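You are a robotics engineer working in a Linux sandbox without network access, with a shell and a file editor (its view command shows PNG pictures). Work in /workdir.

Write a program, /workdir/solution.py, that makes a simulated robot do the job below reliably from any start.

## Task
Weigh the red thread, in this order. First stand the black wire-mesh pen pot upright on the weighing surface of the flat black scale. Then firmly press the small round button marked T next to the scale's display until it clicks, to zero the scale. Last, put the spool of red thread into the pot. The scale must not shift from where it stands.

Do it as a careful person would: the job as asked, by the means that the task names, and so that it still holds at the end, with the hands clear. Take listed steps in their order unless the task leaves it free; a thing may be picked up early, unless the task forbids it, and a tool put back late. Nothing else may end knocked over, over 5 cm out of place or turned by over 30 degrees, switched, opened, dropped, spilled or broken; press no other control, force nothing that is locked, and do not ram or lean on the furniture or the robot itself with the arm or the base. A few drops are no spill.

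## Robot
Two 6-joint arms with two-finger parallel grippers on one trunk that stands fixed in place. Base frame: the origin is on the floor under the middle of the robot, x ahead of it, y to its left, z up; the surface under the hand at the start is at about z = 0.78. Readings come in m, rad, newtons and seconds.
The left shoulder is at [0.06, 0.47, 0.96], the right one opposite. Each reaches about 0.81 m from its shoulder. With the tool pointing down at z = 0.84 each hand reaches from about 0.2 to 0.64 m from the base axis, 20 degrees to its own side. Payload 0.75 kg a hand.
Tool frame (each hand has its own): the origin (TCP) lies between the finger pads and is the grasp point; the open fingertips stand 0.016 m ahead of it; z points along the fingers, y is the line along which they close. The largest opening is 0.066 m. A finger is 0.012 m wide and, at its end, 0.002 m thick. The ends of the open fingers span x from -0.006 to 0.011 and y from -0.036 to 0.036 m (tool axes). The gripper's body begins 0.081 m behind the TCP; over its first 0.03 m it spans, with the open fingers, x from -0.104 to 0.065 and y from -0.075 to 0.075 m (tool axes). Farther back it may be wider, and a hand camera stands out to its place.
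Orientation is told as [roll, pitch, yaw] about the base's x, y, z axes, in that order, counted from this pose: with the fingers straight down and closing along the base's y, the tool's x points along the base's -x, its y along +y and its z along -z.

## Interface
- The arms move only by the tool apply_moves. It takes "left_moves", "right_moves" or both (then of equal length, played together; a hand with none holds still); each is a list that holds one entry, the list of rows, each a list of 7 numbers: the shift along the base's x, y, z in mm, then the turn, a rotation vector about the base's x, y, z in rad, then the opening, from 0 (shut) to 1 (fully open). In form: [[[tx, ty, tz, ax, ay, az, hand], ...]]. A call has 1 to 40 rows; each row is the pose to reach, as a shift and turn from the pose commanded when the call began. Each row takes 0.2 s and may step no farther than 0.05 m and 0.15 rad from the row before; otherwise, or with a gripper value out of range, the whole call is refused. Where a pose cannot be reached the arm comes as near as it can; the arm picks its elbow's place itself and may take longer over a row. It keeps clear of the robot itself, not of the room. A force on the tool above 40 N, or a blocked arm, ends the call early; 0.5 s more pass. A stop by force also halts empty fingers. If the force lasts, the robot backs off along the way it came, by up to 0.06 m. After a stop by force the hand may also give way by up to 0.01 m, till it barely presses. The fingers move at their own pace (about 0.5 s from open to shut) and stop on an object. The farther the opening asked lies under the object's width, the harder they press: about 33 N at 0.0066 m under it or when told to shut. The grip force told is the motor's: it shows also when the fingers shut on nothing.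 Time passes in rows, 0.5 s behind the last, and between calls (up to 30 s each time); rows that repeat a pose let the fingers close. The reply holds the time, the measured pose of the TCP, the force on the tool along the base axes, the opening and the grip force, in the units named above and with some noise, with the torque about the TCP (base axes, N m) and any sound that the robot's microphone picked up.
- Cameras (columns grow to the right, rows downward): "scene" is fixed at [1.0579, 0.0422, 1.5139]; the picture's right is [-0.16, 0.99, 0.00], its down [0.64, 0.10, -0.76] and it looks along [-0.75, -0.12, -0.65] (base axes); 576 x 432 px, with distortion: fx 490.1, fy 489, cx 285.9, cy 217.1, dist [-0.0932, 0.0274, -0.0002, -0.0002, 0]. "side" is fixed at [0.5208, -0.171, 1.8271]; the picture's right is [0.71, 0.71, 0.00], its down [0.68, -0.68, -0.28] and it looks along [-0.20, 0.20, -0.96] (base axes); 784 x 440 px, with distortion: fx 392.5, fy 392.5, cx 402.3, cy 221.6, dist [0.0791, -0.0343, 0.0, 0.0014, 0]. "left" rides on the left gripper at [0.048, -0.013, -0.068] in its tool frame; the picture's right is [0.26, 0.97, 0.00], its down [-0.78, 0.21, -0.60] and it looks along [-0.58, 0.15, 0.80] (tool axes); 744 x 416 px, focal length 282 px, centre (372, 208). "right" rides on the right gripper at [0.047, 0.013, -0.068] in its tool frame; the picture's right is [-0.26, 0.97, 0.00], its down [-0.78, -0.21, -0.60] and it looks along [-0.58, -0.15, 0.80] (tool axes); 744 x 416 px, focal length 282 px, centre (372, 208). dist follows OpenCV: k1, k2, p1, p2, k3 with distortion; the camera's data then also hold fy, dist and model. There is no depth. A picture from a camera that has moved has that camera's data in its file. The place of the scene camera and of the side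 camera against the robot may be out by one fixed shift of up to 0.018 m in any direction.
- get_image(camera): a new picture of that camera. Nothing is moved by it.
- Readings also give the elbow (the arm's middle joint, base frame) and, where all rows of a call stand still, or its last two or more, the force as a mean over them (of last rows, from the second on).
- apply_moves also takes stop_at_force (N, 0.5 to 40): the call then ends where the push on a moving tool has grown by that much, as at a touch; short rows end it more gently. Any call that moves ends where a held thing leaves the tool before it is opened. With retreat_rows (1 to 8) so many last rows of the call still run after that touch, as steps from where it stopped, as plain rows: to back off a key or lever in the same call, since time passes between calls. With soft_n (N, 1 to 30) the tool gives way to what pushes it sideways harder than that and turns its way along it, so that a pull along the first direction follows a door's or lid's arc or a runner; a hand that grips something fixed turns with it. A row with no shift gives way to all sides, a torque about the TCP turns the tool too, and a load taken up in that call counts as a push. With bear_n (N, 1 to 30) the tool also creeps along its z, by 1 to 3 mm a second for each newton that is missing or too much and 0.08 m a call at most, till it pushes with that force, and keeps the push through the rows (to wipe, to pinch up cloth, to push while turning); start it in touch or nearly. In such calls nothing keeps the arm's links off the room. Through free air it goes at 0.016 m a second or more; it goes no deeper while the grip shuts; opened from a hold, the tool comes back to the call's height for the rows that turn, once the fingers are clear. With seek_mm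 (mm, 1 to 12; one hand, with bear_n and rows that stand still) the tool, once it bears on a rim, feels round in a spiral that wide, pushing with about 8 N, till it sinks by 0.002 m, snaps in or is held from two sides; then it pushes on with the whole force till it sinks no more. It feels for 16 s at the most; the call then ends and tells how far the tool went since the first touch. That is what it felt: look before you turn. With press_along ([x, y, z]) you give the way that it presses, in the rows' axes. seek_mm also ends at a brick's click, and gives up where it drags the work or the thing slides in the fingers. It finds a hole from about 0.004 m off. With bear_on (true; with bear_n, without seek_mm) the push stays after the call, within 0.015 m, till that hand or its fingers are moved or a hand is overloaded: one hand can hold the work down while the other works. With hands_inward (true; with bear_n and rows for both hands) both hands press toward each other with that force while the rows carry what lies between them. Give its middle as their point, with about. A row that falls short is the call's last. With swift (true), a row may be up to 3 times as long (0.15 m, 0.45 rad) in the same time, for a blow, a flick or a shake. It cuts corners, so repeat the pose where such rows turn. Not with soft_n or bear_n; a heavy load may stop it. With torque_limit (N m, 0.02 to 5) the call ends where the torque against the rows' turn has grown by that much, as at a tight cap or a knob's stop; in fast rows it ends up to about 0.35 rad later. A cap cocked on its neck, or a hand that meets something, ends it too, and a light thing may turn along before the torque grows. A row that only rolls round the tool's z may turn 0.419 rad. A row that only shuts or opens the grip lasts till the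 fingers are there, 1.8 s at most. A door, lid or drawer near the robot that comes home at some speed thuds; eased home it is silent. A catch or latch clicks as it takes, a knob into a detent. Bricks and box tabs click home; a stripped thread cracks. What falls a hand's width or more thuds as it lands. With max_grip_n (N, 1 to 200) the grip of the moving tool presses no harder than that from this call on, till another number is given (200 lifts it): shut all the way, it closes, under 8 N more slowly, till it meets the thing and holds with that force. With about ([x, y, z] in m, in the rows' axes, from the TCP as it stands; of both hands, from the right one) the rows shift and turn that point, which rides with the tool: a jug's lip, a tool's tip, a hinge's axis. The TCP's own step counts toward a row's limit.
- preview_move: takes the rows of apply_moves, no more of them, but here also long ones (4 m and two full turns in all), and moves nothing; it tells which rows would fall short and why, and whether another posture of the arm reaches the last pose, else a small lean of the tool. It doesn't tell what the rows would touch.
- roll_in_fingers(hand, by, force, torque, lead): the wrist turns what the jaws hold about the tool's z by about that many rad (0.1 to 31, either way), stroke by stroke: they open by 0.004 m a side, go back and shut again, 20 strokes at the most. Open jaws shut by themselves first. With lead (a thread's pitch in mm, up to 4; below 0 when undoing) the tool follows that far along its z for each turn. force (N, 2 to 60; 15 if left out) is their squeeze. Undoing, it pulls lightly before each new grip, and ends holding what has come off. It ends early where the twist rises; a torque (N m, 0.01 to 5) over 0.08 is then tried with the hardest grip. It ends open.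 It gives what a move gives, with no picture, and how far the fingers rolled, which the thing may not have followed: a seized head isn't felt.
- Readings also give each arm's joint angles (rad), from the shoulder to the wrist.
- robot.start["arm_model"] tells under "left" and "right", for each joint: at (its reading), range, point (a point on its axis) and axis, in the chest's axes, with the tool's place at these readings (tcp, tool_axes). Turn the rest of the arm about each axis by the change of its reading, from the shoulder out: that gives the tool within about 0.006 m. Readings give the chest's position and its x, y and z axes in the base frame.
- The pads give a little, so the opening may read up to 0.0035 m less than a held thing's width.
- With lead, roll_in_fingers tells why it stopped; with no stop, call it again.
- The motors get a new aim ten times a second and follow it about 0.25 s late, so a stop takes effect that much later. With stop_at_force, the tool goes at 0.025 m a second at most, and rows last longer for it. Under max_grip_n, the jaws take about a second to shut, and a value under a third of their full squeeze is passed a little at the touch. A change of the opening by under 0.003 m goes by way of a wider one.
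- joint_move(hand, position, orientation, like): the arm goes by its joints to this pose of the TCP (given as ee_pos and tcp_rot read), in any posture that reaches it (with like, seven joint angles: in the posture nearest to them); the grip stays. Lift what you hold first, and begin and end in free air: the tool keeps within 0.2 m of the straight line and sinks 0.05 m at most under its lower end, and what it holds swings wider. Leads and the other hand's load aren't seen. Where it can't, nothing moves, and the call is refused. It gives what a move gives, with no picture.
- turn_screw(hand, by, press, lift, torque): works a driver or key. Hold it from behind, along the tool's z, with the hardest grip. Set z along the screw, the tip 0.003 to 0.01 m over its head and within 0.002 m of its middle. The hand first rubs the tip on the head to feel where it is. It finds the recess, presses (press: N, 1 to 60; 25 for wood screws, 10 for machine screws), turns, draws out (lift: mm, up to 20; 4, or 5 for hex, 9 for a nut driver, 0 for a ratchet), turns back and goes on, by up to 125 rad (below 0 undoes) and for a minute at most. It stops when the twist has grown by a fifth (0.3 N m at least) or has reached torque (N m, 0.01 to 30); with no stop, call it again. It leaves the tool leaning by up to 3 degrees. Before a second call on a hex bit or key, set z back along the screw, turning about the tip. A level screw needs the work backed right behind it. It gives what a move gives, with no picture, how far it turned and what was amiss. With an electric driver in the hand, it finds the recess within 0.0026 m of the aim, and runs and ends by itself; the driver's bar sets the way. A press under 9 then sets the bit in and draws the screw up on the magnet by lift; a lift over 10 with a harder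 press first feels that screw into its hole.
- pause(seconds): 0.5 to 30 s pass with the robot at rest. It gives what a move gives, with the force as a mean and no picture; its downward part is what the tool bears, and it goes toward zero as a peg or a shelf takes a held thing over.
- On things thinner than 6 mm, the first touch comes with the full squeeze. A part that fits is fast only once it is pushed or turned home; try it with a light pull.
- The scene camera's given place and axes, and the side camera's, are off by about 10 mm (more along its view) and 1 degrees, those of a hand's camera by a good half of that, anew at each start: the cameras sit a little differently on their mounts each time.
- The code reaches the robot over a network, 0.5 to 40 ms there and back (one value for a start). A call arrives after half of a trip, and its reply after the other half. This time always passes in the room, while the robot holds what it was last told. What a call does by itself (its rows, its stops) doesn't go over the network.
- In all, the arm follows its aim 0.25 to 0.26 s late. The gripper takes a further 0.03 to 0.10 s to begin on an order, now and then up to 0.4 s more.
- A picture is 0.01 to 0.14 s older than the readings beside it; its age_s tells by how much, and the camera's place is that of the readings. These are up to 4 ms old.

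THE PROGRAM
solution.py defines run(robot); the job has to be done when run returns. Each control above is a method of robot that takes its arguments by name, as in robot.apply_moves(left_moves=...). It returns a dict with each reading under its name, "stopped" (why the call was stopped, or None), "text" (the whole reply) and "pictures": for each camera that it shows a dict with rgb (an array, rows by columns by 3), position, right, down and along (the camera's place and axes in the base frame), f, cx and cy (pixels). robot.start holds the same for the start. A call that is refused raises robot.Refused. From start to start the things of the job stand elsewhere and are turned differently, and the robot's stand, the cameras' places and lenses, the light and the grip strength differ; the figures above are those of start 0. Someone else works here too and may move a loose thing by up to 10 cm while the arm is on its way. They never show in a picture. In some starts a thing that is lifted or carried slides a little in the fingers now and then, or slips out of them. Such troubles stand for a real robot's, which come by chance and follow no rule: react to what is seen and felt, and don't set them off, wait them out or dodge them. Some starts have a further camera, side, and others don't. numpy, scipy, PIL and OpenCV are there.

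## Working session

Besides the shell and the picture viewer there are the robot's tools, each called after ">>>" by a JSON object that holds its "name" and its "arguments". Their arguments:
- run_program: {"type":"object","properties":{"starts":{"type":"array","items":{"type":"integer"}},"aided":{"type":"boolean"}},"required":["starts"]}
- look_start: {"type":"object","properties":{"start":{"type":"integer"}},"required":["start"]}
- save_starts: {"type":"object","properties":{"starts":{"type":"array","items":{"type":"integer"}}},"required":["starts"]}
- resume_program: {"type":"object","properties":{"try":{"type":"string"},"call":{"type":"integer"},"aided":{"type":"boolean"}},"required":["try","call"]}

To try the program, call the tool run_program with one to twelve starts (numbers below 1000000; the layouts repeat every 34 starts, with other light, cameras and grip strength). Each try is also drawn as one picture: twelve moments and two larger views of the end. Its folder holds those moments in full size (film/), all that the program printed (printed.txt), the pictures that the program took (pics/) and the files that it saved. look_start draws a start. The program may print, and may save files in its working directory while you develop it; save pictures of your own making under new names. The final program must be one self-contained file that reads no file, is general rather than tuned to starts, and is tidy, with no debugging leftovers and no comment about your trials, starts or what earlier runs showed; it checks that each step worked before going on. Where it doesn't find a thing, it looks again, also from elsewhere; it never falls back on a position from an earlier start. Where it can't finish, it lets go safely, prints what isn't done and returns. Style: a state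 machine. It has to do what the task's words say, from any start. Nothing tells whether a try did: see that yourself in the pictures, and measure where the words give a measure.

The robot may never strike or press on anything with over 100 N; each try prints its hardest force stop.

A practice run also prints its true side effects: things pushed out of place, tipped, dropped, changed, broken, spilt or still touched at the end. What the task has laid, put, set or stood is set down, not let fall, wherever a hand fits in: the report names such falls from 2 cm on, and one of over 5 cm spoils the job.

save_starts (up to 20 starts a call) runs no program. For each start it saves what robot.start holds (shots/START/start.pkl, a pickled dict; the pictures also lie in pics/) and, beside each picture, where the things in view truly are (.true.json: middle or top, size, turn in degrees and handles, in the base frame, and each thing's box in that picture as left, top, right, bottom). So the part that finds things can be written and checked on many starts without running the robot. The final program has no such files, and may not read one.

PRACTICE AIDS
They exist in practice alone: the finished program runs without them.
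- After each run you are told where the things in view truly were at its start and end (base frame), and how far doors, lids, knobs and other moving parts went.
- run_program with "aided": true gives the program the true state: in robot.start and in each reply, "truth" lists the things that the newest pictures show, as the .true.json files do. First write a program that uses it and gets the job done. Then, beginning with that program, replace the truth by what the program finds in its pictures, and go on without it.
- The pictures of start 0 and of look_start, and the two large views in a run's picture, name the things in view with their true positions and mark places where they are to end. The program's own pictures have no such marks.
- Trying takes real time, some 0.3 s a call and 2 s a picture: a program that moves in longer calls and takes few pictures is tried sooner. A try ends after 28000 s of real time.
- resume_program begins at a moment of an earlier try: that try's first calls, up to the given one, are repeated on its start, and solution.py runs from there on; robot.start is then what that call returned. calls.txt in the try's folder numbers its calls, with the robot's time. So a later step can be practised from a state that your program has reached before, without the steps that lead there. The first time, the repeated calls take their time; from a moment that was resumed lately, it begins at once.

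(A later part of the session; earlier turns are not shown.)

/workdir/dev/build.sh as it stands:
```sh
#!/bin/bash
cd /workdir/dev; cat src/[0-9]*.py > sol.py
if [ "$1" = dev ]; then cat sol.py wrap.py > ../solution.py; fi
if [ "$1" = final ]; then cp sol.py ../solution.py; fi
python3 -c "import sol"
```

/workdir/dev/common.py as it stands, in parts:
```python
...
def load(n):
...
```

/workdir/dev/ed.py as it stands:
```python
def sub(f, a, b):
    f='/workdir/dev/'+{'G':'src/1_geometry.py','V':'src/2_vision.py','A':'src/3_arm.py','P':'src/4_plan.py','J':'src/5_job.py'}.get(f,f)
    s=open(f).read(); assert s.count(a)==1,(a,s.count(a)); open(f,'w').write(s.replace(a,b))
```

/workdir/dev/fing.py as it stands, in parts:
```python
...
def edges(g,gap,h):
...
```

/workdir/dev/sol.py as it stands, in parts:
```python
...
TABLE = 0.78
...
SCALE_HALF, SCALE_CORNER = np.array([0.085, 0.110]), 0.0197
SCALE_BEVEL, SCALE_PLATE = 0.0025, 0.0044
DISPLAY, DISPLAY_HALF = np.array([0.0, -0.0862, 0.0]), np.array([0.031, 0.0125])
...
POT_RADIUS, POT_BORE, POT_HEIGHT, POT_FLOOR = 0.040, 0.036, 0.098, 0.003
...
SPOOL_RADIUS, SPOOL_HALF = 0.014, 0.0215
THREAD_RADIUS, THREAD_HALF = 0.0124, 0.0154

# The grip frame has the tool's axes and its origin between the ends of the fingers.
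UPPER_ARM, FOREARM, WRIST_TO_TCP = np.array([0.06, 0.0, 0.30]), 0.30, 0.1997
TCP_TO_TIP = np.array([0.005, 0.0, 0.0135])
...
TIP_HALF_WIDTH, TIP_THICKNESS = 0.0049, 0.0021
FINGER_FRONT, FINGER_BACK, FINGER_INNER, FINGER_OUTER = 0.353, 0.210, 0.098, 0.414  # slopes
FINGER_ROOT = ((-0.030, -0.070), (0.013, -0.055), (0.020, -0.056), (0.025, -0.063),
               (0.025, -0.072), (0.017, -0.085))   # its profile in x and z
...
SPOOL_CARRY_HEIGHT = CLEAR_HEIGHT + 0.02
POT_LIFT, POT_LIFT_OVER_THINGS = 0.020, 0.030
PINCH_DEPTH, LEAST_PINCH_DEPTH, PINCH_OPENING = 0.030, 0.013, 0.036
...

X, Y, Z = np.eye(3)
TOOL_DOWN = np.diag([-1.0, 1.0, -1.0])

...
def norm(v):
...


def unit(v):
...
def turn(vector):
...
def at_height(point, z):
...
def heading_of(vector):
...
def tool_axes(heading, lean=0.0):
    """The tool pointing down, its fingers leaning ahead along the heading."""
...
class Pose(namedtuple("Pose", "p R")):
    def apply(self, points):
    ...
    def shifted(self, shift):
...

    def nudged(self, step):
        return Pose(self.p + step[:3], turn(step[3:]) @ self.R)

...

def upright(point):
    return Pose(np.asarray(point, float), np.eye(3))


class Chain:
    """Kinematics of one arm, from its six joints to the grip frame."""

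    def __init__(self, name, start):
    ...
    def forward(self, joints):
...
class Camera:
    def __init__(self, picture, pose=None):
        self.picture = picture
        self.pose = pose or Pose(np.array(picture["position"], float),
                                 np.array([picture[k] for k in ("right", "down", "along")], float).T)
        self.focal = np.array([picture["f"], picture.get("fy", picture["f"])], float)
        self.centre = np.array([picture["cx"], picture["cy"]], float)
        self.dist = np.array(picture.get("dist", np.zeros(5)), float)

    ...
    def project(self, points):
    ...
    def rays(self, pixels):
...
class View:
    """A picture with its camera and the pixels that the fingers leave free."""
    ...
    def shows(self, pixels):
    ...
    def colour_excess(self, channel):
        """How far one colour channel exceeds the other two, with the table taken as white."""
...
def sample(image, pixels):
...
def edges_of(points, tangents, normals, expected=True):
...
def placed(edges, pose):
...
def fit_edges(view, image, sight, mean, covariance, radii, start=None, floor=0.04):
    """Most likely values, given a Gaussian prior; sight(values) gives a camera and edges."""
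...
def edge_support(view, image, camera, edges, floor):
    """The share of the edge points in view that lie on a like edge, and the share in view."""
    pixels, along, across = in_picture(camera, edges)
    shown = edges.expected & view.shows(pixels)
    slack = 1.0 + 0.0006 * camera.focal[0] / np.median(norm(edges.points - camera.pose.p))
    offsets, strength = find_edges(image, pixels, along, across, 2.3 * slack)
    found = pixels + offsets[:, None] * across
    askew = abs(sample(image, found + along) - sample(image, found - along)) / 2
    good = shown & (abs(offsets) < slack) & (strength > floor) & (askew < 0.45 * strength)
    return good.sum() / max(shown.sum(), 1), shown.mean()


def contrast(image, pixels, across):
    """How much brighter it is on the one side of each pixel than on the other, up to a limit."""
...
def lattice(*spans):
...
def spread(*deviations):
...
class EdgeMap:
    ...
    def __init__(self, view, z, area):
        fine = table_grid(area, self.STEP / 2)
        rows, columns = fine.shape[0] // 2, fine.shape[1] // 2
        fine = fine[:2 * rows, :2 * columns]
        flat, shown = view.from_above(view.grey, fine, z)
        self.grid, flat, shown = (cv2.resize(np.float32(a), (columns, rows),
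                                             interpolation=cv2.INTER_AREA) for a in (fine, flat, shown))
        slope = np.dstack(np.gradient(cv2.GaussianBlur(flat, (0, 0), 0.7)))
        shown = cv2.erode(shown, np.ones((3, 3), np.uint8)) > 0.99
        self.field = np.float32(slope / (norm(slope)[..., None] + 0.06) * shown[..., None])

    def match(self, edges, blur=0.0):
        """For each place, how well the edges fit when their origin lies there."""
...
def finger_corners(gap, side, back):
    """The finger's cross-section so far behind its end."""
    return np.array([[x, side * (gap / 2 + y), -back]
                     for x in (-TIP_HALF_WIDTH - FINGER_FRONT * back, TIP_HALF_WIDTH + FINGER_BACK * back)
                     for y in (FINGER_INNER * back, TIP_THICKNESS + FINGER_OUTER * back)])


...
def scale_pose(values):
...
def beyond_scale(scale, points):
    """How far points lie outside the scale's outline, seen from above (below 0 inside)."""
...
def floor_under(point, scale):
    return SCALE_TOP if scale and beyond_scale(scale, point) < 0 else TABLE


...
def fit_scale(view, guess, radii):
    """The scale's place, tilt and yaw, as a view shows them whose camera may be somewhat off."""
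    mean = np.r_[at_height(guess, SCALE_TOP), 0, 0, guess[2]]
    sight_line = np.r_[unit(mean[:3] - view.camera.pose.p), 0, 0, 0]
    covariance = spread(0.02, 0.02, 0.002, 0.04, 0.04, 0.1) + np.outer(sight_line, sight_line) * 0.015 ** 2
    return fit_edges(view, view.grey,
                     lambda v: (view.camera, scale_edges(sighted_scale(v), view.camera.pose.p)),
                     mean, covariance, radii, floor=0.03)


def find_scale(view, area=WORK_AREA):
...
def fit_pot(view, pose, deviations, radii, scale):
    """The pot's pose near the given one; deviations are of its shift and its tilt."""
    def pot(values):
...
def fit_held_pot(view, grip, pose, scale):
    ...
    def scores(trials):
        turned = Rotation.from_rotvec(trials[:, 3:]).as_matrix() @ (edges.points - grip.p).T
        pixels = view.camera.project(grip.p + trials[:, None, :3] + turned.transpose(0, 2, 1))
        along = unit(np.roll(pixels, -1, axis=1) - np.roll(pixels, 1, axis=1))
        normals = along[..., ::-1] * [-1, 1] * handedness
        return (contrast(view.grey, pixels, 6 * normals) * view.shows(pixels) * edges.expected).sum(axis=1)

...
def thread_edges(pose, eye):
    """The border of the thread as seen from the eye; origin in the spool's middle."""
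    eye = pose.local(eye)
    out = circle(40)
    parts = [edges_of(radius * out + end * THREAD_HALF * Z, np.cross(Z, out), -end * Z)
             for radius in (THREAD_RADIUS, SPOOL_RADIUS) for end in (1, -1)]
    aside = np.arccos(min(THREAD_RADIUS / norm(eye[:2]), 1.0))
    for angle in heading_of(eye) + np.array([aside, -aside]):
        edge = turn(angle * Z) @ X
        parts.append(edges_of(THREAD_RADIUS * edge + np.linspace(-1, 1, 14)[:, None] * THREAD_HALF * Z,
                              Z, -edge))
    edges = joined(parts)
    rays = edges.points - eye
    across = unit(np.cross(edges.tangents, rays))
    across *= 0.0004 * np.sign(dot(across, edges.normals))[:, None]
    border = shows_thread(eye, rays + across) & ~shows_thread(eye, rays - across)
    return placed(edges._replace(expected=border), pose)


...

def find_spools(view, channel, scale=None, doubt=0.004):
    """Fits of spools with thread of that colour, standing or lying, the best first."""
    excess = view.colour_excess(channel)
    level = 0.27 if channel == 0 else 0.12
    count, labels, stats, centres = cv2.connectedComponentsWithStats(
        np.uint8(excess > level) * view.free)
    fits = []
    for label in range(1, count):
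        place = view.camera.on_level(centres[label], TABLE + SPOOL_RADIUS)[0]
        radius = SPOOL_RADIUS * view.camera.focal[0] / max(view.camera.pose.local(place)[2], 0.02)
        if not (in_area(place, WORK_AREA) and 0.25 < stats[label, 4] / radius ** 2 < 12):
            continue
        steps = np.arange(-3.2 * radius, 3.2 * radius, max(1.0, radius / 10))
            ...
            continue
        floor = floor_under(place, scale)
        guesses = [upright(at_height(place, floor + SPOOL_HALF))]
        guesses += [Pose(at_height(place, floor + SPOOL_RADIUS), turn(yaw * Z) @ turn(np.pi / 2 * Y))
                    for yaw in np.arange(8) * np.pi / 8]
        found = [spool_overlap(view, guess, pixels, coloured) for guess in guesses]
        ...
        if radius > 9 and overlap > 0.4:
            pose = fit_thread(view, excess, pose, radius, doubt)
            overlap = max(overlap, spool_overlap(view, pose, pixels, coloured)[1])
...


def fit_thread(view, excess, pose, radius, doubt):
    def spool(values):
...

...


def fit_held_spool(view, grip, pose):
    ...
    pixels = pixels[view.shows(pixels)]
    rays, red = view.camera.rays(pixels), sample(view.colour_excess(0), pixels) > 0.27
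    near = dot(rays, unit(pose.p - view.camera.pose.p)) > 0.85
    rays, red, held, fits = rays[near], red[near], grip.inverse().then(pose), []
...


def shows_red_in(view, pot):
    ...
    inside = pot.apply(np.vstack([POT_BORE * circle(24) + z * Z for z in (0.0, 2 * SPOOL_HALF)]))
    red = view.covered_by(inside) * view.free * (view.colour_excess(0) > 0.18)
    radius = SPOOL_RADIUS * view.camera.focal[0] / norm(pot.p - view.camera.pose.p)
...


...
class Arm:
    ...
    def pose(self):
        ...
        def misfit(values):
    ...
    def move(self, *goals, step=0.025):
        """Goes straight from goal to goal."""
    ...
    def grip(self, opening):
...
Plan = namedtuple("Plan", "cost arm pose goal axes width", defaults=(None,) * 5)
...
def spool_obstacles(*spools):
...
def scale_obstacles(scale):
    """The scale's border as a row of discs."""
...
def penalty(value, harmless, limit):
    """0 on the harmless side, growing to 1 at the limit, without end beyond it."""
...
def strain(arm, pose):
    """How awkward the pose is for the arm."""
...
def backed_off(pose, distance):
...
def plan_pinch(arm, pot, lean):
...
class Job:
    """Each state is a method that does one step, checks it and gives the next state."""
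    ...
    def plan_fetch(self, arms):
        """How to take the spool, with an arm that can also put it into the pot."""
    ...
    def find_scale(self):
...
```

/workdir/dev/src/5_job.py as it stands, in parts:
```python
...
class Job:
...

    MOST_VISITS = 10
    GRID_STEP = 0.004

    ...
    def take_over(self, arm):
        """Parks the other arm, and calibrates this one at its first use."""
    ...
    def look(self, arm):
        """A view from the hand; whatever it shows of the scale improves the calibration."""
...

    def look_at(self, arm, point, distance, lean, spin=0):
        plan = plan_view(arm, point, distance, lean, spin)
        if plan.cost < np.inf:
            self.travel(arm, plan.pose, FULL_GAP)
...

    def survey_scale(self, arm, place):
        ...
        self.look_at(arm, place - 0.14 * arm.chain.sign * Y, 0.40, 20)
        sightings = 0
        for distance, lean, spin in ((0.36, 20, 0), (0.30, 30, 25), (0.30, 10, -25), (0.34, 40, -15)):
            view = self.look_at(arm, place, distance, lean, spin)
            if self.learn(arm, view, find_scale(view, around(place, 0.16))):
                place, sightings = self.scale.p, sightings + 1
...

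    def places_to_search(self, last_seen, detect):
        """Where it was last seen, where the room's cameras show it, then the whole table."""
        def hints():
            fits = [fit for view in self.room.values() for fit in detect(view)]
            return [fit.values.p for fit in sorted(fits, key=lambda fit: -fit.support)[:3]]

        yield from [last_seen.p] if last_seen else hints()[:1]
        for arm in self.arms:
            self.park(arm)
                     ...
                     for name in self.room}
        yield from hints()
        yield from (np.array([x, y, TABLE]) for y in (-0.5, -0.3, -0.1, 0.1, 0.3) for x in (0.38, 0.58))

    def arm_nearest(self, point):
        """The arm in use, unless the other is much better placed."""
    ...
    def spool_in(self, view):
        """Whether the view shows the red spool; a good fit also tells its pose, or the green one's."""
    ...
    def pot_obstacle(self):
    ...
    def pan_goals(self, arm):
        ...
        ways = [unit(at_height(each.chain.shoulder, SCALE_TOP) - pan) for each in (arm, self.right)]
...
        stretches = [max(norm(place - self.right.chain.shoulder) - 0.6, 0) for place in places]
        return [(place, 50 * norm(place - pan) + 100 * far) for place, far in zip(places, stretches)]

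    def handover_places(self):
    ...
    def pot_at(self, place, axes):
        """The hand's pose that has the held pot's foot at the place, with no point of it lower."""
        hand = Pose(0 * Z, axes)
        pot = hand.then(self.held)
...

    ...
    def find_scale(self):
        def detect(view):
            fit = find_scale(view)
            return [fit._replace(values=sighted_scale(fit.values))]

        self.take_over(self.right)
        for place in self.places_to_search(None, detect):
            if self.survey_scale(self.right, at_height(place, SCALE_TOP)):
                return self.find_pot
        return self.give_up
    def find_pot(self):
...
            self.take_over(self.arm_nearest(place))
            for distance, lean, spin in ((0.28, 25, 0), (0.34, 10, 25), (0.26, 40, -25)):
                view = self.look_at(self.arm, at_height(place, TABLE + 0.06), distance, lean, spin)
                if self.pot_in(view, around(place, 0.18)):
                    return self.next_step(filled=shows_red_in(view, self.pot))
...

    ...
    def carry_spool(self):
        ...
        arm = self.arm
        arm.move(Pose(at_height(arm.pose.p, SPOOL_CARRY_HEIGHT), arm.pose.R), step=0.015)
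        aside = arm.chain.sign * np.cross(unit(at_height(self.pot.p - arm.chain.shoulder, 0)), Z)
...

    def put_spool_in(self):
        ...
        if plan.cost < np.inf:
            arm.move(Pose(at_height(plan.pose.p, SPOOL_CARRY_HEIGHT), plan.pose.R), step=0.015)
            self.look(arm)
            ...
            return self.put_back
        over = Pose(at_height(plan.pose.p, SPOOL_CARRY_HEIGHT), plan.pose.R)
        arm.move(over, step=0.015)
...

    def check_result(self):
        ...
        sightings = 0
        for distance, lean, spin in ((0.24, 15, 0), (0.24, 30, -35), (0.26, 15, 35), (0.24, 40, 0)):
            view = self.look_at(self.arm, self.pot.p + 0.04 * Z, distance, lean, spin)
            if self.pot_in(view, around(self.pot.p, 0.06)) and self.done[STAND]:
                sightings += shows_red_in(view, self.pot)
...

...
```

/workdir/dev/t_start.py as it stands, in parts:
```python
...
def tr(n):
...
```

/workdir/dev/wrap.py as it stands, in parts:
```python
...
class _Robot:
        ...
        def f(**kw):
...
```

```bash
cd /workdir/dev; wc -l /tmp/a.txt /tmp/b.txt; awk '/FAULT drop/{f=1} f' ../runs/015_start32/trace.txt | grep -v "   scale \|shows_red\|find_spools 1" | sed 's/pen\[.*red/red/; s/cpu [0-9]*//' | cut -c1-200 | sed -n 10,24p; cat > t_lying.py <<'E'
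import sys
from common import *
import sol as S
from t_start import tr
class R: pass
rng=np.random.default_rng(1); n=int(sys.argv[1])
r=R(); r.start=load(n); T=tr(n); J=S.Job(r); J.scale=S.scale_pose(T['scale']); J.green=S.upright(T['green']); J.pot=S.upright(J.scale.apply(S.PAN))
for x in np.arange(.72,.2,-.05):
    o=''
    for y in np.arange(.3,-.71,-.05):
        q=np.array([x,y,.794]); 
        if S.norm((q-J.pot.p)[:2])<.056: o+=' O'; continue
        if S.beyond_scale(J.scale,q)<0: q[2]+=.018
        J.spool=S.Pose(q,S.turn(rng.uniform(0,3.14)*S.Z)@S.turn(np.pi/2*S.Y)); p=J.plan_fetch(J.arms)
        o+=' '+('-' if p.cost==np.inf else p.arm.name[0] if p.width<.03 else p.arm.name[0].upper())
    print('%.2f'%x,o,flush=True)
E
export OMP_NUM_THREADS=1; python3 t_lying.py 32 > /tmp/a.txt & python3 t_lying.py 3 > /tmp/b.txt; wait; paste /tmp/a.txt /tmp/b.txt
```

```text
17 /tmp/a.txt
17 /tmp/b.txt
34 total
   find_pot  ([441.3, 5.1, 797.3], 'tilt 0.2') 0.89/0.51
== find_spool #96  red[652.0, 90.0, 795.0]/t88
  #97 r n6 d[-27.0, -86.6, -40.9] g1.00  F [6.74, 11.09, -0.63] gap 0.066  at [304.2, -151.6, 931.2] err [-0.5, -1.1, 0.2] w0.357
  look 30 #98 red[652.0, 90.0, 795.0]/t88
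   find_spools 0 ([665.4, 81.5, 794.0], 'tilt 90.0') 0.83/7.17
== approach_spool #98  red[652.0, 90.0, 795.0]/t88
== give_up #98  red[652.0, 90.0, 795.0]/t88
== finish #98  red[652.0, 90.0, 795.0]/t88
  #99 r n19 d[-34.1, -399.9, 118.2] g1.00  F [-7.1, 3.08, -7.64] gap 0.066  at [259.6, -539.4, 1060.0] err [-0.4, 0.6, -0.0] w0.381
0.72  L l - - - - - - - - - R - R R R r R - R r	0.72  - - - - - - - - - - - R - R R R r R - R r
0.67  L L l l - - - - - R r R r R r r R R r R r	0.67  - - - - - - - - - - - - R R r r R R r R r
0.62  l l l L L l - R R R r r r r r r r R r r r	0.62  - - - - - - - R - - - - - r r r r R r r r
0.57  l l l l l - - - r r r r r r r r r r r r r	0.57  - - - - - - - r R - - O r R r r r r r r r
0.52  l l l l l - - - r r r r r r r r r r r r r	0.52  - - - - - r r R r r O O R r r r r r r r r
0.47  l l l l - O O r R r r r r r r r r r r r r	0.47  - - - - - r r r r r R O R r r r r r r r r
0.42  l l l l l O O r r r r r r r r r r r r r r	0.42  - - - r r r r r R - r r - r r r r r r r r
0.37  l l l l l l r r r r r r r r r r r r r r r	0.37  - - - r R r r r r r r r r r r R R r r r r
0.32  l l l l L r r r r r r r r r r r r r r r r	0.32  - - r R r r r r r r r r r r r r r r r r r
0.27  l l r l r r r r r r r r r r r r r r r r r	0.27  - - r R r r r r r r r r r r r r r r r r r
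0.22  l l l r r r r r r r r r r r r r r r r r r	0.22  - - R r r r r r r r r r r r r r r r r r r
```

```bash
cd /workdir/dev; ./build.sh; awk 'length>100' sol.py | wc -l; awk 'length>100{print FILENAME":"FNR": "$0}' src/*.py; python3 -m pyflakes sol.py 2>&1 | head; python3 - <<'E'
import re
s=open('sol.py').read()
names=set(re.findall(r'^(?:def|class) (\w+)',s,re.M))|set(re.findall(r'^    def (\w+)',s,re.M))|set(re.findall(r'\b[A-Z][A-Z_]{2,}\b',s))
print([n for n in names if len(re.findall(r'\b'+n+r'\b',s))<2])
E
```

```text
38
src/2_vision.py:7:                                  np.array([picture[k] for k in ("right", "down", "along")], float).T)
src/2_vision.py:131:         usable = edges.expected & view.shows(pixels + offsets[:, None] * across) & (strength > floor)
src/2_vision.py:185:                                              interpolation=cv2.INTER_AREA) for a in (fine, flat, shown))
src/2_vision.py:240:                      for x in (-TIP_HALF_WIDTH - FINGER_FRONT * back, TIP_HALF_WIDTH + FINGER_BACK * back)
src/2_vision.py:248:         yield np.array([[x, side * (gap / 2 + y), z] for y in (0.006, 0.026) for x, z in FINGER_ROOT])
src/2_vision.py:276:         rim.append(placed(edges_of(core + SCALE_CORNER * out, np.cross(Z, out), out), Pose(0 * Z, R)))
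src/2_vision.py:312:     scores = np.array([edge_map.match(placed(outline, Pose(0 * Z, turn(yaw * Z))), 1.2) for yaw in yaws])
src/2_vision.py:327:     covariance = spread(0.02, 0.02, 0.002, 0.04, 0.04, 0.1) + np.outer(sight_line, sight_line) * 0.015 ** 2
src/2_vision.py:341:     pixels = view.camera.project(scale.apply(DISPLAY + np.dstack([grid, 0 * grid[..., 0] - SCALE_BEVEL])))
src/2_vision.py:458:         return (contrast(view.grey, pixels, 6 * normals) * view.shows(pixels) * edges.expected).sum(axis=1)
src/2_vision.py:498:         parts.append(edges_of(THREAD_RADIUS * edge + np.linspace(-1, 1, 14)[:, None] * THREAD_HALF * Z,
src/2_vision.py:542:         guesses += [Pose(at_height(place, floor + SPOOL_RADIUS), turn(yaw * Z) @ turn(np.pi / 2 * Y))
src/2_vision.py:557:     fit = fit_edges(view, excess, lambda v: (view.camera, thread_edges(spool(v), view.camera.pose.p)),
src/2_vision.py:569:     for ahead, down, swing in lattice(np.arange(-0.006, 0.007, 0.003), np.arange(-0.003, 0.016, 0.003),
src/3_arm.py:14:         slopes = np.array([(misfit(values + 1e-5 * e) - residual) / 1e-5 for e in np.eye(len(mean))]).T
src/3_arm.py:50:             return self.chain.forward(self.joints + values[:6]).p - self.chain.forward(self.joints).p
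src/4_plan.py:70:     return [tool_axes(heading + np.radians(spin), np.radians(lean)) for lean in leans for spin in spins]
src/4_plan.py:127:             cost += pick.cost + plan_pinch(arm, upright(place), lean).cost + 10 * penalty(lean, 15, 45)
src/4_plan.py:138:         heights[norm(way[:, :2] - centre[:2]) < POT_RADIUS + radius + 0.015] = top + POT_LIFT_OVER_THINGS
src/4_plan.py:160:         plans.append(Plan(strain(arm, pose) + 8 * penalty(room, 0.04, 0.005) + 4 * lean ** 2, arm, pose))
src/4_plan.py:185:             points = np.vstack([backed_off(pose, back).apply(hands[width]) for back in (0, 0.025, 0.05)])
src/5_job.py:5: STAND, ZERO, FILL = "stand the pot on the scale", "zero the scale", "put the red thread into the pot"
src/5_job.py:17:         self.room = {name: View(Camera(picture)) for name, picture in robot.start["pictures"].items()
src/5_job.py:23:         self.load = self.held = self.picked = None   # what the hand holds, how, and where it took it
src/5_job.py:120:         for distance, lean, spin in ((0.36, 20, 0), (0.30, 30, 25), (0.30, 10, -25), (0.34, 40, -15)):
src/5_job.py:144:         yield from (np.array([x, y, TABLE]) for y in (-0.5, -0.3, -0.1, 0.1, 0.3) for x in (0.38, 0.58))
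src/5_job.py:148:         return min(self.arms, key=lambda arm: norm(point - arm.chain.shoulder) - 0.2 * (arm is self.arm))
src/5_job.py:166:         """Whether the view shows the red spool; a good fit also tells its pose, or the green one's."""
src/5_job.py:183:         return [(place, 50 * norm(place - pan) + 100 * far) for place, far in zip(places, stretches)]
src/5_job.py:194:         """The pot's next carry: straight to the pan, or to a place where the other arm takes over."""
src/5_job.py:211:         obstacles = [self.pot_obstacle(), *spool_obstacles(self.green), *scale_obstacles(self.scale)]
src/5_job.py:267:             fit = fit_pot(self.look(arm), self.pot, [0.003] * 3 + [0.03] * 2, (10, 6, 4, 3, 3), self.scale)
src/5_job.py:290:             if (fit.support <= 0.4 or depth < LEAST_PINCH_DEPTH) and share < 0.99 and self.regrips < 3:
src/5_job.py:328:         for place in self.places_to_search(self.spool, lambda view: find_spools(view, 0, self.scale)):
src/5_job.py:331:                 if self.spool_in(self.look_at(self.arm, at_height(place, TABLE), distance, lean, spin)):
src/5_job.py:372:                 arm.move(plan.pose.shifted(max(SPOOL_CARRY_HEIGHT - plan.pose.p[2], 0) * Z), step=0.015)
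src/5_job.py:413:         height = max(arm.pose.p[2], self.picked.p[2] + 0.05 if self.load == "pot" else SPOOL_CARRY_HEIGHT)
src/5_job.py:414:         arm.move(*(Pose(at_height(pose.p, height), pose.R) for pose in (arm.pose, self.picked)), step=0.015)
python3.13: No module named pyflakes
['BORDER_CONSTANT', 'INTER_LINEAR', 'INTER_AREA', 'TCP', 'BORDER_REPLICATE']
```

```bash
cd /workdir/dev; cat > t_scene.py <<'E'
import sys
from common import *
import sol as S
from t_start import tr
o=[]
for n in range(int(sys.argv[1]),int(sys.argv[2])):
    s=load(n); T=tr(n); v=S.View(S.Camera(s['pictures']['scene'])); f=S.find_scale(v)
    o.append('%d:%d/%.2f'%(n,1000*S.norm(f.values[:2]-T['scale'][:2]),f.support))
print(*o)
E
export OMP_NUM_THREADS=1; python3 t_scene.py 0 20 > /tmp/a.txt & python3 t_scene.py 20 40 > /tmp/b.txt; wait; cat /tmp/a.txt /tmp/b.txt; sed -n '/^def finger_edges/,/^def finger_corners/p' src/2_vision.py
```

```text
0:15/0.90 1:16/0.95 2:31/0.92 3:23/0.94 4:37/0.96 5:10/0.93 6:14/0.97 7:20/0.90 8:11/0.84 9:29/0.97 10:7/0.99 11:8/0.71 12:27/0.87 13:9/0.88 14:27/0.85 15:21/0.84 16:28/0.69 17:25/0.80 18:6/0.97 19:19/0.97
20:18/0.86 21:12/0.85 22:18/0.82 23:21/0.99 24:20/0.82 25:20/0.94 26:448/0.59 27:15/0.97 28:34/0.84 29:11/0.89 30:18/0.82 31:38/0.95 32:18/0.81 33:7/0.92 34:13/0.80 35:31/0.88 36:12/0.92 37:15/0.97 38:25/0.82 39:27/0.90
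def finger_edges(gap):
    back = np.linspace(0.002, 0.030, 15)[:, None]
    parts = []
    for side in (1, -1):
        front = np.array([-FINGER_FRONT, side * FINGER_INNER, -1])
        outer = np.array([FINGER_BACK, side * FINGER_OUTER, -1])
        corner = side * gap / 2 * Y
        parts += [edges_of(corner - TIP_HALF_WIDTH * X + back * front, front, -X),
                  edges_of(corner + [TIP_HALF_WIDTH, side * TIP_THICKNESS, 0] + back * outer,
                           outer, X + side * Y),
                  edges_of(corner + np.linspace(-0.003, 0.003, 7)[:, None] * X, X, Z)]
    return joined(parts)


def finger_corners(gap, side, back):
```

```bash
cd /workdir/dev; cp -r src src_015; python3 - <<'E'
from ed import sub
sub('G','''X, Y, Z = np.eye(3)
''','''RED, GREEN = 0, 1   # colour channels
X, Y, Z = np.eye(3)
''')
sub('V','''        self.pose = pose or Pose(np.array(picture["position"], float),
                                 np.array([picture[k] for k in ("right", "down", "along")], float).T)
''','''        axes = np.array([picture[name] for name in ("right", "down", "along")], float).T
        self.pose = pose or Pose(np.array(picture["position"], float), axes)
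''')
sub('V','''        usable = edges.expected & view.shows(pixels + offsets[:, None] * across) & (strength > floor)
''','''        found = pixels + offsets[:, None] * across
        usable = edges.expected & view.shows(found) & (strength > floor)
''')
sub('V','''        self.grid, flat, shown = (cv2.resize(np.float32(a), (columns, rows),
                                             interpolation=cv2.INTER_AREA) for a in (fine, flat, shown))
''','''        self.grid, flat, shown = (
            cv2.resize(np.float32(image), (columns, rows), interpolation=cv2.INTER_AREA)
            for image in (fine, flat, shown))
''')
sub('V','''    return np.array([[x, side * (gap / 2 + y), -back]
                     for x in (-TIP_HALF_WIDTH - FINGER_FRONT * back, TIP_HALF_WIDTH + FINGER_BACK * back)
                     for y in (FINGER_INNER * back, TIP_THICKNESS + FINGER_OUTER * back)])
''','''    flanks = -TIP_HALF_WIDTH - FINGER_FRONT * back, TIP_HALF_WIDTH + FINGER_BACK * back
    faces = FINGER_INNER * back, TIP_THICKNESS + FINGER_OUTER * back
    return np.array([[x, side * (gap / 2 + y), -back] for x in flanks for y in faces])
''')
sub('V','''        yield np.array([[x, side * (gap / 2 + y), z] for y in (0.006, 0.026) for x, z in FINGER_ROOT])
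''','''        yield np.array([[x, side * (gap / 2 + y), z]
                        for y in (0.006, 0.026) for x, z in FINGER_ROOT])
''')
sub('V','''        rim.append(placed(edges_of(core + SCALE_CORNER * out, np.cross(Z, out), out), Pose(0 * Z, R)))
''','''        rim.append(placed(edges_of(core + SCALE_CORNER * out, np.cross(Z, out), out), turned(R)))
''')
sub('G','''def upright(point):
    return Pose(np.asarray(point, float), np.eye(3))
''','''def upright(point):
    return Pose(np.asarray(point, float), np.eye(3))


def turned(axes):
    return Pose(np.zeros(3), axes)
''')
sub('V','''    scores = np.array([edge_map.match(placed(outline, Pose(0 * Z, turn(yaw * Z))), 1.2) for yaw in yaws])
''','''    scores = np.array([edge_map.match(placed(outline, turned(turn(yaw * Z))), 1.2) for yaw in yaws])
''')
sub('V','''    sight_line = np.r_[unit(mean[:3] - view.camera.pose.p), 0, 0, 0]
    covariance = spread(0.02, 0.02, 0.002, 0.04, 0.04, 0.1) + np.outer(sight_line, sight_line) * 0.015 ** 2
''','''    along_sight = np.r_[0.015 * unit(mean[:3] - view.camera.pose.p), 0, 0, 0]
    covariance = spread(0.02, 0.02, 0.002, 0.04, 0.04, 0.1) + np.outer(along_sight, along_sight)
''')
sub('V','''    pixels = view.camera.project(scale.apply(DISPLAY + np.dstack([grid, 0 * grid[..., 0] - SCALE_BEVEL])))
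''','''    points = DISPLAY + np.dstack([grid, np.full(grid.shape[:2], -SCALE_BEVEL)])
    pixels = view.camera.project(scale.apply(points))
''')
sub('V','''        turned = Rotation.from_rotvec(trials[:, 3:]).as_matrix() @ (edges.points - grip.p).T
        pixels = view.camera.project(grip.p + trials[:, None, :3] + turned.transpose(0, 2, 1))
''','''        swung = Rotation.from_rotvec(trials[:, 3:]).as_matrix() @ (edges.points - grip.p).T
        pixels = view.camera.project(grip.p + trials[:, None, :3] + swung.transpose(0, 2, 1))
''')
sub('V','''        return (contrast(view.grey, pixels, 6 * normals) * view.shows(pixels) * edges.expected).sum(axis=1)
''','''        counts = view.shows(pixels) & edges.expected
        return np.sum(contrast(view.grey, pixels, 6 * normals) * counts, axis=1)
''')
sub('V','''    for angle in heading_of(eye) + np.array([aside, -aside]):
        edge = turn(angle * Z) @ X
        parts.append(edges_of(THREAD_RADIUS * edge + np.linspace(-1, 1, 14)[:, None] * THREAD_HALF * Z,
                              Z, -edge))
''','''    axis = np.linspace(-THREAD_HALF, THREAD_HALF, 14)[:, None] * Z
    for angle in heading_of(eye) + np.array([aside, -aside]):
        flank = turn(angle * Z) @ X
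        parts.append(edges_of(axis + THREAD_RADIUS * flank, Z, -flank))
''')
sub('V','''        guesses += [Pose(at_height(place, floor + SPOOL_RADIUS), turn(yaw * Z) @ turn(np.pi / 2 * Y))
                    for yaw in np.arange(8) * np.pi / 8]
''','''        guesses += [Pose(at_height(place, floor + SPOOL_RADIUS), turn(yaw * Z) @ lying)
                    for yaw in np.arange(8) * np.pi / 8]
''')
sub('V','''    level = 0.27 if channel == 0 else 0.12
''','''    level, lying = THREAD_COLOUR[channel], turn(np.pi / 2 * Y)
''')
sub('G','''THREAD_RADIUS, THREAD_HALF = 0.0124, 0.0154
''','''THREAD_RADIUS, THREAD_HALF = 0.0124, 0.0154
RED, GREEN = 0, 1   # colour channels
THREAD_COLOUR = {RED: 0.27, GREEN: 0.12}   # the least excess of that channel over the others
''')
sub('G','''RED, GREEN = 0, 1   # colour channels
X, Y, Z''','''X, Y, Z''')
sub('V','''    fit = fit_edges(view, excess, lambda v: (view.camera, thread_edges(spool(v), view.camera.pose.p)),
                    np.zeros(4), spread(0.005, 0.005, doubt, 0.3), (radius / 4, 2, 2), floor=0.02)
''','''    fit = fit_edges(view, excess,
                    lambda v: (view.camera, thread_edges(spool(v), view.camera.pose.p)),
                    np.zeros(4), spread(0.005, 0.005, 0.004, 0.3), (radius / 4, 2, 2), floor=0.02)
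''')
sub('V','def fit_thread(view, excess, pose, radius, doubt):','def fit_thread(view, excess, pose, radius):')
sub('V','fit_thread(view, excess, pose, radius, doubt)','fit_thread(view, excess, pose, radius)')
sub('V','def find_spools(view, channel, scale=None, doubt=0.004):','def find_spools(view, channel, scale):')
sub('V','SCALE_TOP if scale and beyond_scale(scale, point) < 0','SCALE_TOP if beyond_scale(scale, point) < 0')
sub('V','''    rays, red = view.camera.rays(pixels), sample(view.colour_excess(0), pixels) > 0.27
''','''    rays = view.camera.rays(pixels)
    red = sample(view.colour_excess(RED), pixels) > THREAD_COLOUR[RED]
''')
sub('V','''    for ahead, down, swing in lattice(np.arange(-0.006, 0.007, 0.003), np.arange(-0.003, 0.016, 0.003),
                                      np.radians(np.arange(-48, 49, 8))):
''','''    for ahead, down, swing in lattice(np.arange(-0.006, 0.007, 0.003),
                                      np.arange(-0.003, 0.016, 0.003),
                                      np.radians(np.arange(-48, 49, 8))):
''')
sub('V','view.colour_excess(0) > 0.18','view.colour_excess(RED) > 0.18')
sub('A','''        slopes = np.array([(misfit(values + 1e-5 * e) - residual) / 1e-5 for e in np.eye(len(mean))]).T
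''','''        slopes = np.array([(misfit(values + 1e-5 * step) - residual) / 1e-5
                           for step in np.eye(len(mean))]).T
''')
sub('A','''            return self.chain.forward(self.joints + values[:6]).p - self.chain.forward(self.joints).p

''','''            return self.chain.forward(self.joints + values[:6]).p - as_read

        as_read = self.chain.forward(self.joints).p
''')
sub('P','''    return [tool_axes(heading + np.radians(spin), np.radians(lean)) for lean in leans for spin in spins]
''','''    return [tool_axes(heading + np.radians(spin), np.radians(lean))
            for lean in leans for spin in spins]
''')
sub('P','''            cost += pick.cost + plan_pinch(arm, upright(place), lean).cost + 10 * penalty(lean, 15, 45)
''','''            cost += pick.cost + plan_pinch(arm, upright(place), lean).cost
            cost += 10 * penalty(lean, 15, 45)
''')
sub('P','''        heights[norm(way[:, :2] - centre[:2]) < POT_RADIUS + radius + 0.015] = top + POT_LIFT_OVER_THINGS
''','''        near = norm(way[:, :2] - centre[:2]) < POT_RADIUS + radius + 0.015
        heights[near] = top + POT_LIFT_OVER_THINGS
''')
sub('P','''        plans.append(Plan(strain(arm, pose) + 8 * penalty(room, 0.04, 0.005) + 4 * lean ** 2, arm, pose))
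''','''        cost = strain(arm, pose) + 8 * penalty(room, 0.04, 0.005) + 4 * lean ** 2
        plans.append(Plan(cost, arm, pose))
''')
sub('P','''            points = np.vstack([backed_off(pose, back).apply(hands[width]) for back in (0, 0.025, 0.05)])
''','''            points = np.vstack([backed_off(pose, back).apply(hands[width])
                                for back in (0.0, 0.025, 0.05)])
''')
sub('J','''STAND, ZERO, FILL = "stand the pot on the scale", "zero the scale", "put the red thread into the pot"
''','''STAND = "stand the pot on the scale"
ZERO = "zero the scale"
FILL = "put the red thread into the pot"
''')
sub('J','''        self.room = {name: View(Camera(picture)) for name, picture in robot.start["pictures"].items()
                     if name in ("scene", "side")}
''','''        self.room = {name: View(Camera(picture))
                     for name, picture in robot.start["pictures"].items()
                     if name in ("scene", "side")}
''')
sub('J','''   # what the hand holds, how, and where it took it''','''   # what is held, how, and where it was taken''')
sub('J','''        sightings = 0
        for distance, lean, spin in ((0.36, 20, 0), (0.30, 30, 25), (0.30, 10, -25), (0.34, 40, -15)):
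            view = self.look_at(arm, place, distance, lean, spin)
''','''        sightings = 0
        for vantage in ((0.36, 20, 0), (0.30, 30, 25), (0.30, 10, -25), (0.34, 40, -15)):
            view = self.look_at(arm, place, *vantage)
''')
sub('J','''    def look_at(self, arm, point, distance, lean, spin=0):
''','''    def look_at(self, arm, point, distance, lean, spin=0):
        """A view of the point from that distance; the hand's lean and spin are in degrees."""
''')
sub('J','''        def hints():
            fits = [fit for view in self.room.values() for fit in detect(view)]
            return [fit.values.p for fit in sorted(fits, key=lambda fit: -fit.support)[:3]]

        yield from [last_seen.p] if last_seen else hints()[:1]
''','''        def hints(count, least_support):
            fits = [fit for view in self.room.values() for fit in detect(view)]
            fits = sorted(fits, key=lambda fit: -fit.support)[:count]
            return [fit.values.p for fit in fits if fit.support > least_support]

        yield from [last_seen.p] if last_seen else hints(1, 0.65)
''')
sub('J','''        yield from hints()
        yield from (np.array([x, y, TABLE]) for y in (-0.5, -0.3, -0.1, 0.1, 0.3) for x in (0.38, 0.58))
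''','''        yield from hints(3, 0.3)
        yield from lattice([0.38, 0.58], [-0.5, -0.3, -0.1, 0.1, 0.3], [TABLE])
''')
sub('J','''        return min(self.arms, key=lambda arm: norm(point - arm.chain.shoulder) - 0.2 * (arm is self.arm))
''','''        return min(self.arms,
                   key=lambda arm: norm(point - arm.chain.shoulder) - 0.2 * (arm is self.arm))
''')
sub('J','''"""Whether the view shows the red spool; a good fit also tells its pose, or the green one's."""
        red, green = (find_spools(view, channel, self.scale) for channel in (0, 1))''','''"""Whether the view shows the red spool; notes both spools, where they fit well."""
        red, green = (find_spools(view, channel, self.scale) for channel in (RED, GREEN))''')
sub('J','''        stretches = [max(norm(place - self.right.chain.shoulder) - 0.6, 0) for place in places]
        return [(place, 50 * norm(place - pan) + 100 * far) for place, far in zip(places, stretches)]
''','''        too_far = np.maximum(norm(places - self.right.chain.shoulder) - 0.6, 0)
        return list(zip(places, 50 * norm(places - pan) + 100 * too_far))
''')
sub('J','places = [pan + 0.009 * way for way in (0 * Z, *ways, unit(sum(ways)))]','places = pan + 0.009 * np.array([0 * Z, *ways, unit(sum(ways))])')
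sub('J','''"""The pot's next carry: straight to the pan, or to a place where the other arm takes over."""''','''"""The pot's next carry: to the pan, or to a place where the other arm takes over."""''')
sub('J','hand = Pose(0 * Z, axes)','hand = turned(axes)')
sub('J','''        obstacles = [self.pot_obstacle(), *spool_obstacles(self.green), *scale_obstacles(self.scale)]
''','''        obstacles = [self.pot_obstacle(), *spool_obstacles(self.green),
                     *scale_obstacles(self.scale)]
''')
sub('J','''            fit = fit_pot(self.look(arm), self.pot, [0.003] * 3 + [0.03] * 2, (10, 6, 4, 3, 3), self.scale)
''','''            view = self.look(arm)
            fit = fit_pot(view, self.pot, [0.003] * 3 + [0.03] * 2, (10, 6, 4, 3, 3), self.scale)
''')
sub('J','''            if (fit.support <= 0.4 or depth < LEAST_PINCH_DEPTH) and share < 0.99 and self.regrips < 3:
''','''            insecure = fit.support <= 0.4 or depth < LEAST_PINCH_DEPTH
            if insecure and share < 0.99 and self.regrips < self.MOST_REGRIPS:
''')
sub('J','    MOST_VISITS = 10\n','    MOST_VISITS, MOST_REGRIPS = 10, 3\n')
sub('J','''        for place in self.places_to_search(self.spool, lambda view: find_spools(view, 0, self.scale)):
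            self.take_over(self.arm_nearest(place))
            for distance, lean, spin in ((0.28, 25, 0), (0.34, 10, -25)):
                if self.spool_in(self.look_at(self.arm, at_height(place, TABLE), distance, lean, spin)):
''','''        def detect(view):
            return find_spools(view, RED, self.scale)

        for place in self.places_to_search(self.spool, detect):
            self.take_over(self.arm_nearest(place))
            for vantage in ((0.28, 25, 0), (0.34, 10, -25)):
                if self.spool_in(self.look_at(self.arm, at_height(place, TABLE), *vantage)):
''')
sub('J','''        for place in self.places_to_search(self.pot, lambda view: [find_pot(view, self.scale)]):
            self.take_over(self.arm_nearest(place))
            for distance, lean, spin in ((0.28, 25, 0), (0.34, 10, 25), (0.26, 40, -25)):
                view = self.look_at(self.arm, at_height(place, TABLE + 0.06), distance, lean, spin)
''','''        def detect(view):
            return [find_pot(view, self.scale)]

        for place in self.places_to_search(self.pot, detect):
            self.take_over(self.arm_nearest(place))
            for vantage in ((0.28, 25, 0), (0.34, 10, 25), (0.26, 40, -25)):
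                view = self.look_at(self.arm, at_height(place, TABLE + 0.06), *vantage)
''')
sub('J','''        for distance, lean, spin in ((0.24, 15, 0), (0.24, 30, -35), (0.26, 15, 35), (0.24, 40, 0)):
            view = self.look_at(self.arm, self.pot.p + 0.04 * Z, distance, lean, spin)
''','''        for vantage in ((0.24, 15, 0), (0.24, 30, -35), (0.26, 15, 35), (0.24, 40, 0)):
            view = self.look_at(self.arm, self.pot.p + 0.04 * Z, *vantage)
''')
sub('G','''    def nudged(self, step):''','''    def at_height(self, z):
        return Pose(at_height(self.p, z), self.R)

    def nudged(self, step):''')
sub('J','''                arm.move(plan.pose.shifted(max(SPOOL_CARRY_HEIGHT - plan.pose.p[2], 0) * Z), step=0.015)
''','''                arm.move(plan.pose.at_height(max(plan.pose.p[2], SPOOL_CARRY_HEIGHT)), step=0.015)
''')
sub('J','arm.move(Pose(at_height(arm.pose.p, SPOOL_CARRY_HEIGHT), arm.pose.R), step=0.015)','arm.move(arm.pose.at_height(SPOOL_CARRY_HEIGHT), step=0.015)')
sub('J','arm.move(Pose(at_height(plan.pose.p, SPOOL_CARRY_HEIGHT), plan.pose.R), step=0.015)','arm.move(plan.pose.at_height(SPOOL_CARRY_HEIGHT), step=0.015)')
sub('J','over = Pose(at_height(plan.pose.p, SPOOL_CARRY_HEIGHT), plan.pose.R)','over = plan.pose.at_height(SPOOL_CARRY_HEIGHT)')
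sub('J','''        height = max(arm.pose.p[2], self.picked.p[2] + 0.05 if self.load == "pot" else SPOOL_CARRY_HEIGHT)
        arm.move(*(Pose(at_height(pose.p, height), pose.R) for pose in (arm.pose, self.picked)), step=0.015)
''','''        clear = self.picked.p[2] + 0.05 if self.load == "pot" else SPOOL_CARRY_HEIGHT
        height = max(arm.pose.p[2], clear)
        arm.move(arm.pose.at_height(height), self.picked.at_height(height), step=0.015)
''')
E
./build.sh;  awk 'length>100{print FILENAME":"FNR": "$0}' src/*.py; sed -n '/# States/,$p' src/5_job.py
```

```text
    # States

    def find_scale(self):
        def detect(view):
            fit = find_scale(view)
            return [fit._replace(values=sighted_scale(fit.values))]

        self.take_over(self.right)
        for place in self.places_to_search(None, detect):
            if self.survey_scale(self.right, at_height(place, SCALE_TOP)):
                return self.find_pot
        return self.give_up

    def find_pot(self):
        def detect(view):
            return [find_pot(view, self.scale)]

        for place in self.places_to_search(self.pot, detect):
            self.take_over(self.arm_nearest(place))
            for vantage in ((0.28, 25, 0), (0.34, 10, 25), (0.26, 40, -25)):
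                view = self.look_at(self.arm, at_height(place, TABLE + 0.06), *vantage)
                if self.pot_in(view, around(place, 0.18)):
                    return self.next_step(filled=shows_red_in(view, self.pot))
        self.done[STAND] = False
        return self.give_up

    def approach_pot(self):
        self.plan, before = self.plan_route(), self.pot
        if self.plan.cost == np.inf:
            return self.give_up
        self.take_over(self.plan.arm)
        self.travel(self.arm, backed_off(self.plan.pose, 0.075), PINCH_OPENING)
        if not self.pot_in(self.look(self.arm), around(before.p, 0.15)):
            return self.find_pot
        return self.approach_pot if norm(self.pot.p - before.p) > 0.02 else self.grasp_pot

    def grasp_pot(self):
        arm = self.arm
        for distance in (0.045, 0.0):
            arm.reach(backed_off(pinch_pose(arm, self.pot, self.plan.axes), distance))
            view = self.look(arm)
            fit = fit_pot(view, self.pot, [0.003] * 3 + [0.03] * 2, (10, 6, 4, 3, 3), self.scale)
            if fit.support < 0.4:
                return self.find_pot
            self.note_pot(fit.values)
        arm.grip(0.0)
        self.load, self.picked, self.held = "pot", arm.pose, arm.pose.inverse().then(self.pot)
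        return self.carry_pot if self.holds_load() else self.recover

    def carry_pot(self):
        """Low and in short legs; where the pot has slid far, it is stood down for a new grip."""
        arm, goal = self.arm, self.plan.goal
        start = arm.pose.then(self.held).p
        first, self.pot = Pose(arm.pose.p, self.pot.R.T @ arm.pose.R), upright(start)
        last = plan_pinch(arm, upright(goal), round(np.degrees(lean_of(self.plan.axes)))).pose
        for stop in pot_stops(start, goal, self.scale, spool_obstacles(self.spool, self.green)):
            share = norm(stop[:2] - start[:2]) / (norm(goal[:2] - start[:2]) + 1e-6)
            arm.move(self.pot_at(stop, first.toward(last, share).R), step=0.015)
            if not self.holds_load():
                return self.recover
            fit = fit_held_pot(self.look(arm), arm.pose, arm.pose.then(self.held), self.scale)
            if fit.support > 0.4:
                self.held = arm.pose.inverse().then(fit.values)
            depth = POT_HEIGHT - self.held.inverse().p[2]
            insecure = fit.support <= 0.4 or depth < LEAST_PINCH_DEPTH
            if insecure and share < 0.99 and self.regrips < self.MOST_REGRIPS:
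                self.regrips += 1
                foot = arm.pose.then(self.held).p
                self.plan = self.plan._replace(goal=at_height(foot, floor_under(foot, self.scale)))
                break
        return self.stand_pot

    def stand_pot(self):
        self.set_down(self.pot_at(self.plan.goal, self.arm.pose.R))
        return self.find_pot

    def zero_scale(self):
        obstacles = [self.pot_obstacle(), *spool_obstacles(self.spool, self.green)]
        plan = cheapest(plan_press(arm, self.scale.apply(BUTTON), obstacles) for arm in self.arms)
        if plan.cost == np.inf:
            return self.give_up
        arm, on_scale = plan.arm, self.scale.inverse().then(plan.pose)
        self.take_over(arm)
        self.travel(arm, backed_off(self.scale.then(on_scale), 0.05), FULL_GAP)
        self.look(arm)
        arm.grip(0.0)
        arm.reach(self.scale.then(on_scale).shifted(0.018 * Z))
        self.look(arm)
        arm.reach(self.scale.then(on_scale).shifted(0.008 * Z), step=0.005)
        arm.clicked = False
        arm.feel_down(6)
        for _ in range(3):
            arm.push_down()
            if arm.clicked:
                break
        arm.move(self.scale.then(on_scale).shifted(0.025 * Z), step=0.008)
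        zero = shows_zero(self.look(arm), self.scale)
        if zero is None:
            zero = shows_zero(self.look_at(arm, self.scale.apply(DISPLAY), 0.22, 10), self.scale)
        self.done[ZERO] = arm.clicked and zero is not False
        return self.find_spool if self.done[ZERO] else self.find_pot

    def find_spool(self):
        def detect(view):
            return find_spools(view, RED, self.scale)

        for place in self.places_to_search(self.spool, detect):
            self.take_over(self.arm_nearest(place))
            for vantage in ((0.28, 25, 0), (0.34, 10, -25)):
                if self.spool_in(self.look_at(self.arm, at_height(place, TABLE), *vantage)):
                    in_pot = norm((self.spool.p - self.pot.p)[:2]) < POT_RADIUS
                    return self.check_result if in_pot else self.approach_spool
        return self.give_up

    def approach_spool(self):
        self.plan, before = self.plan_fetch(self.arms), self.spool
        if self.plan.cost == np.inf:
            return self.give_up
        self.take_over(self.plan.arm)
        self.travel(self.arm, backed_off(self.plan.pose, 0.06), self.plan.width + SPOOL_ROOM)
        if not self.spool_in(self.look(self.arm)):
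            return self.find_spool
        plan = self.plan_fetch([self.arm])
        if plan.width != self.plan.width or norm(self.spool.p - before.p) > 0.012:
            return self.approach_spool
        self.plan = plan
        return self.grasp_spool

    def grasp_spool(self):
        arm, grasp = self.arm, self.plan.pose
        for distance in (0.028, 0.0):
            arm.reach(backed_off(grasp, distance), within=0.0025, step=0.006)
            before = self.spool
            missing = not self.spool_in(self.look(arm)) and distance > 0
            if missing or norm(self.spool.p - before.p) > 0.007:
                return self.find_spool
            grasp = grasp.shifted(self.spool.p - before.p)
        arm.grip(0.0)
        held = arm.pose.inverse().then(self.spool)
        self.load, self.picked, self.held = "spool", arm.pose, Pose(held.p * [1, 0, 1], held.R)
        return self.carry_spool if self.holds_load() else self.recover

    def carry_spool(self):
        """Up and toward the pot; looks past the spool whether the pot still stands on the scale."""
        arm = self.arm
        arm.move(arm.pose.at_height(SPOOL_CARRY_HEIGHT), step=0.015)
        aside = arm.chain.sign * np.cross(unit(at_height(self.pot.p - arm.chain.shoulder, 0)), Z)
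        for offset, lean in ((0.08, 25), (0.09, 40), (-0.08, 25)):
            plan = plan_view(arm, self.pot.p + 0.06 * Z + offset * aside, 0.24, lean)
            if plan.cost < np.inf:
                arm.move(plan.pose.at_height(max(plan.pose.p[2], SPOOL_CARRY_HEIGHT)), step=0.015)
            if not self.holds_load():
                return self.recover
            if self.pot_in(self.look(arm), around(self.pot.p, 0.12)):
                return self.put_spool_in if self.done[STAND] else self.put_back
        return self.put_back

    def put_spool_in(self):
        arm, foot = self.arm, at_height(self.pot.p, SCALE_TOP)
        plan = plan_insertion(arm, foot, self.held, arm.gap)
        if plan.cost < np.inf:
            arm.move(plan.pose.at_height(SPOOL_CARRY_HEIGHT), step=0.015)
            self.look(arm)
            if not self.holds_load():
                return self.recover
            plan = plan_insertion(arm, foot, self.held, arm.gap)
        if plan.cost == np.inf:
            return self.put_back
        over = plan.pose.at_height(SPOOL_CARRY_HEIGHT)
        arm.move(over, step=0.015)
        arm.reach(plan.pose.shifted(0.02 * Z))
        arm.feel_down(5)
        self.let_go(plan.width)
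        arm.move(over, step=0.008)
        return self.check_result

    def check_result(self):
        """From two sides, the pot must show on the pan with the red thread in it."""
        sightings = 0
        for vantage in ((0.24, 15, 0), (0.24, 30, -35), (0.26, 15, 35), (0.24, 40, 0)):
            view = self.look_at(self.arm, self.pot.p + 0.04 * Z, *vantage)
            if self.pot_in(view, around(self.pot.p, 0.06)) and self.done[STAND]:
                sightings += shows_red_in(view, self.pot)
            if sightings == 2:
                self.done[FILL] = True
                return self.finish
        return self.find_spool if self.done[STAND] else self.find_pot

    def put_back(self):
        """Sets the load down where it was taken from."""
        arm = self.arm
        clear = self.picked.p[2] + 0.05 if self.load == "pot" else SPOOL_CARRY_HEIGHT
        height = max(arm.pose.p[2], clear)
        arm.move(arm.pose.at_height(height), self.picked.at_height(height), step=0.015)
        self.set_down(self.picked.shifted(0.01 * Z))
        return self.find_pot

    def recover(self):
        """After a stop or a miss: goes on if the load is in the fingers, else looks for it."""
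        self.arm.grip(self.arm.opening)
        if self.load and self.holds_load():
            return self.carry_pot if self.load == "pot" else self.carry_spool
        if self.load:
            self.let_go(PINCH_OPENING if self.load == "pot" else SPOOL_ROOM)
        return self.find_pot if self.calibrated else self.find_scale

    def give_up(self):
        if self.load and self.holds_load():
            self.put_back()
        return self.finish()

    def finish(self):
        for arm in self.arms:
            self.park(arm)
        return None


def run(robot):
    Job(robot).run()
```

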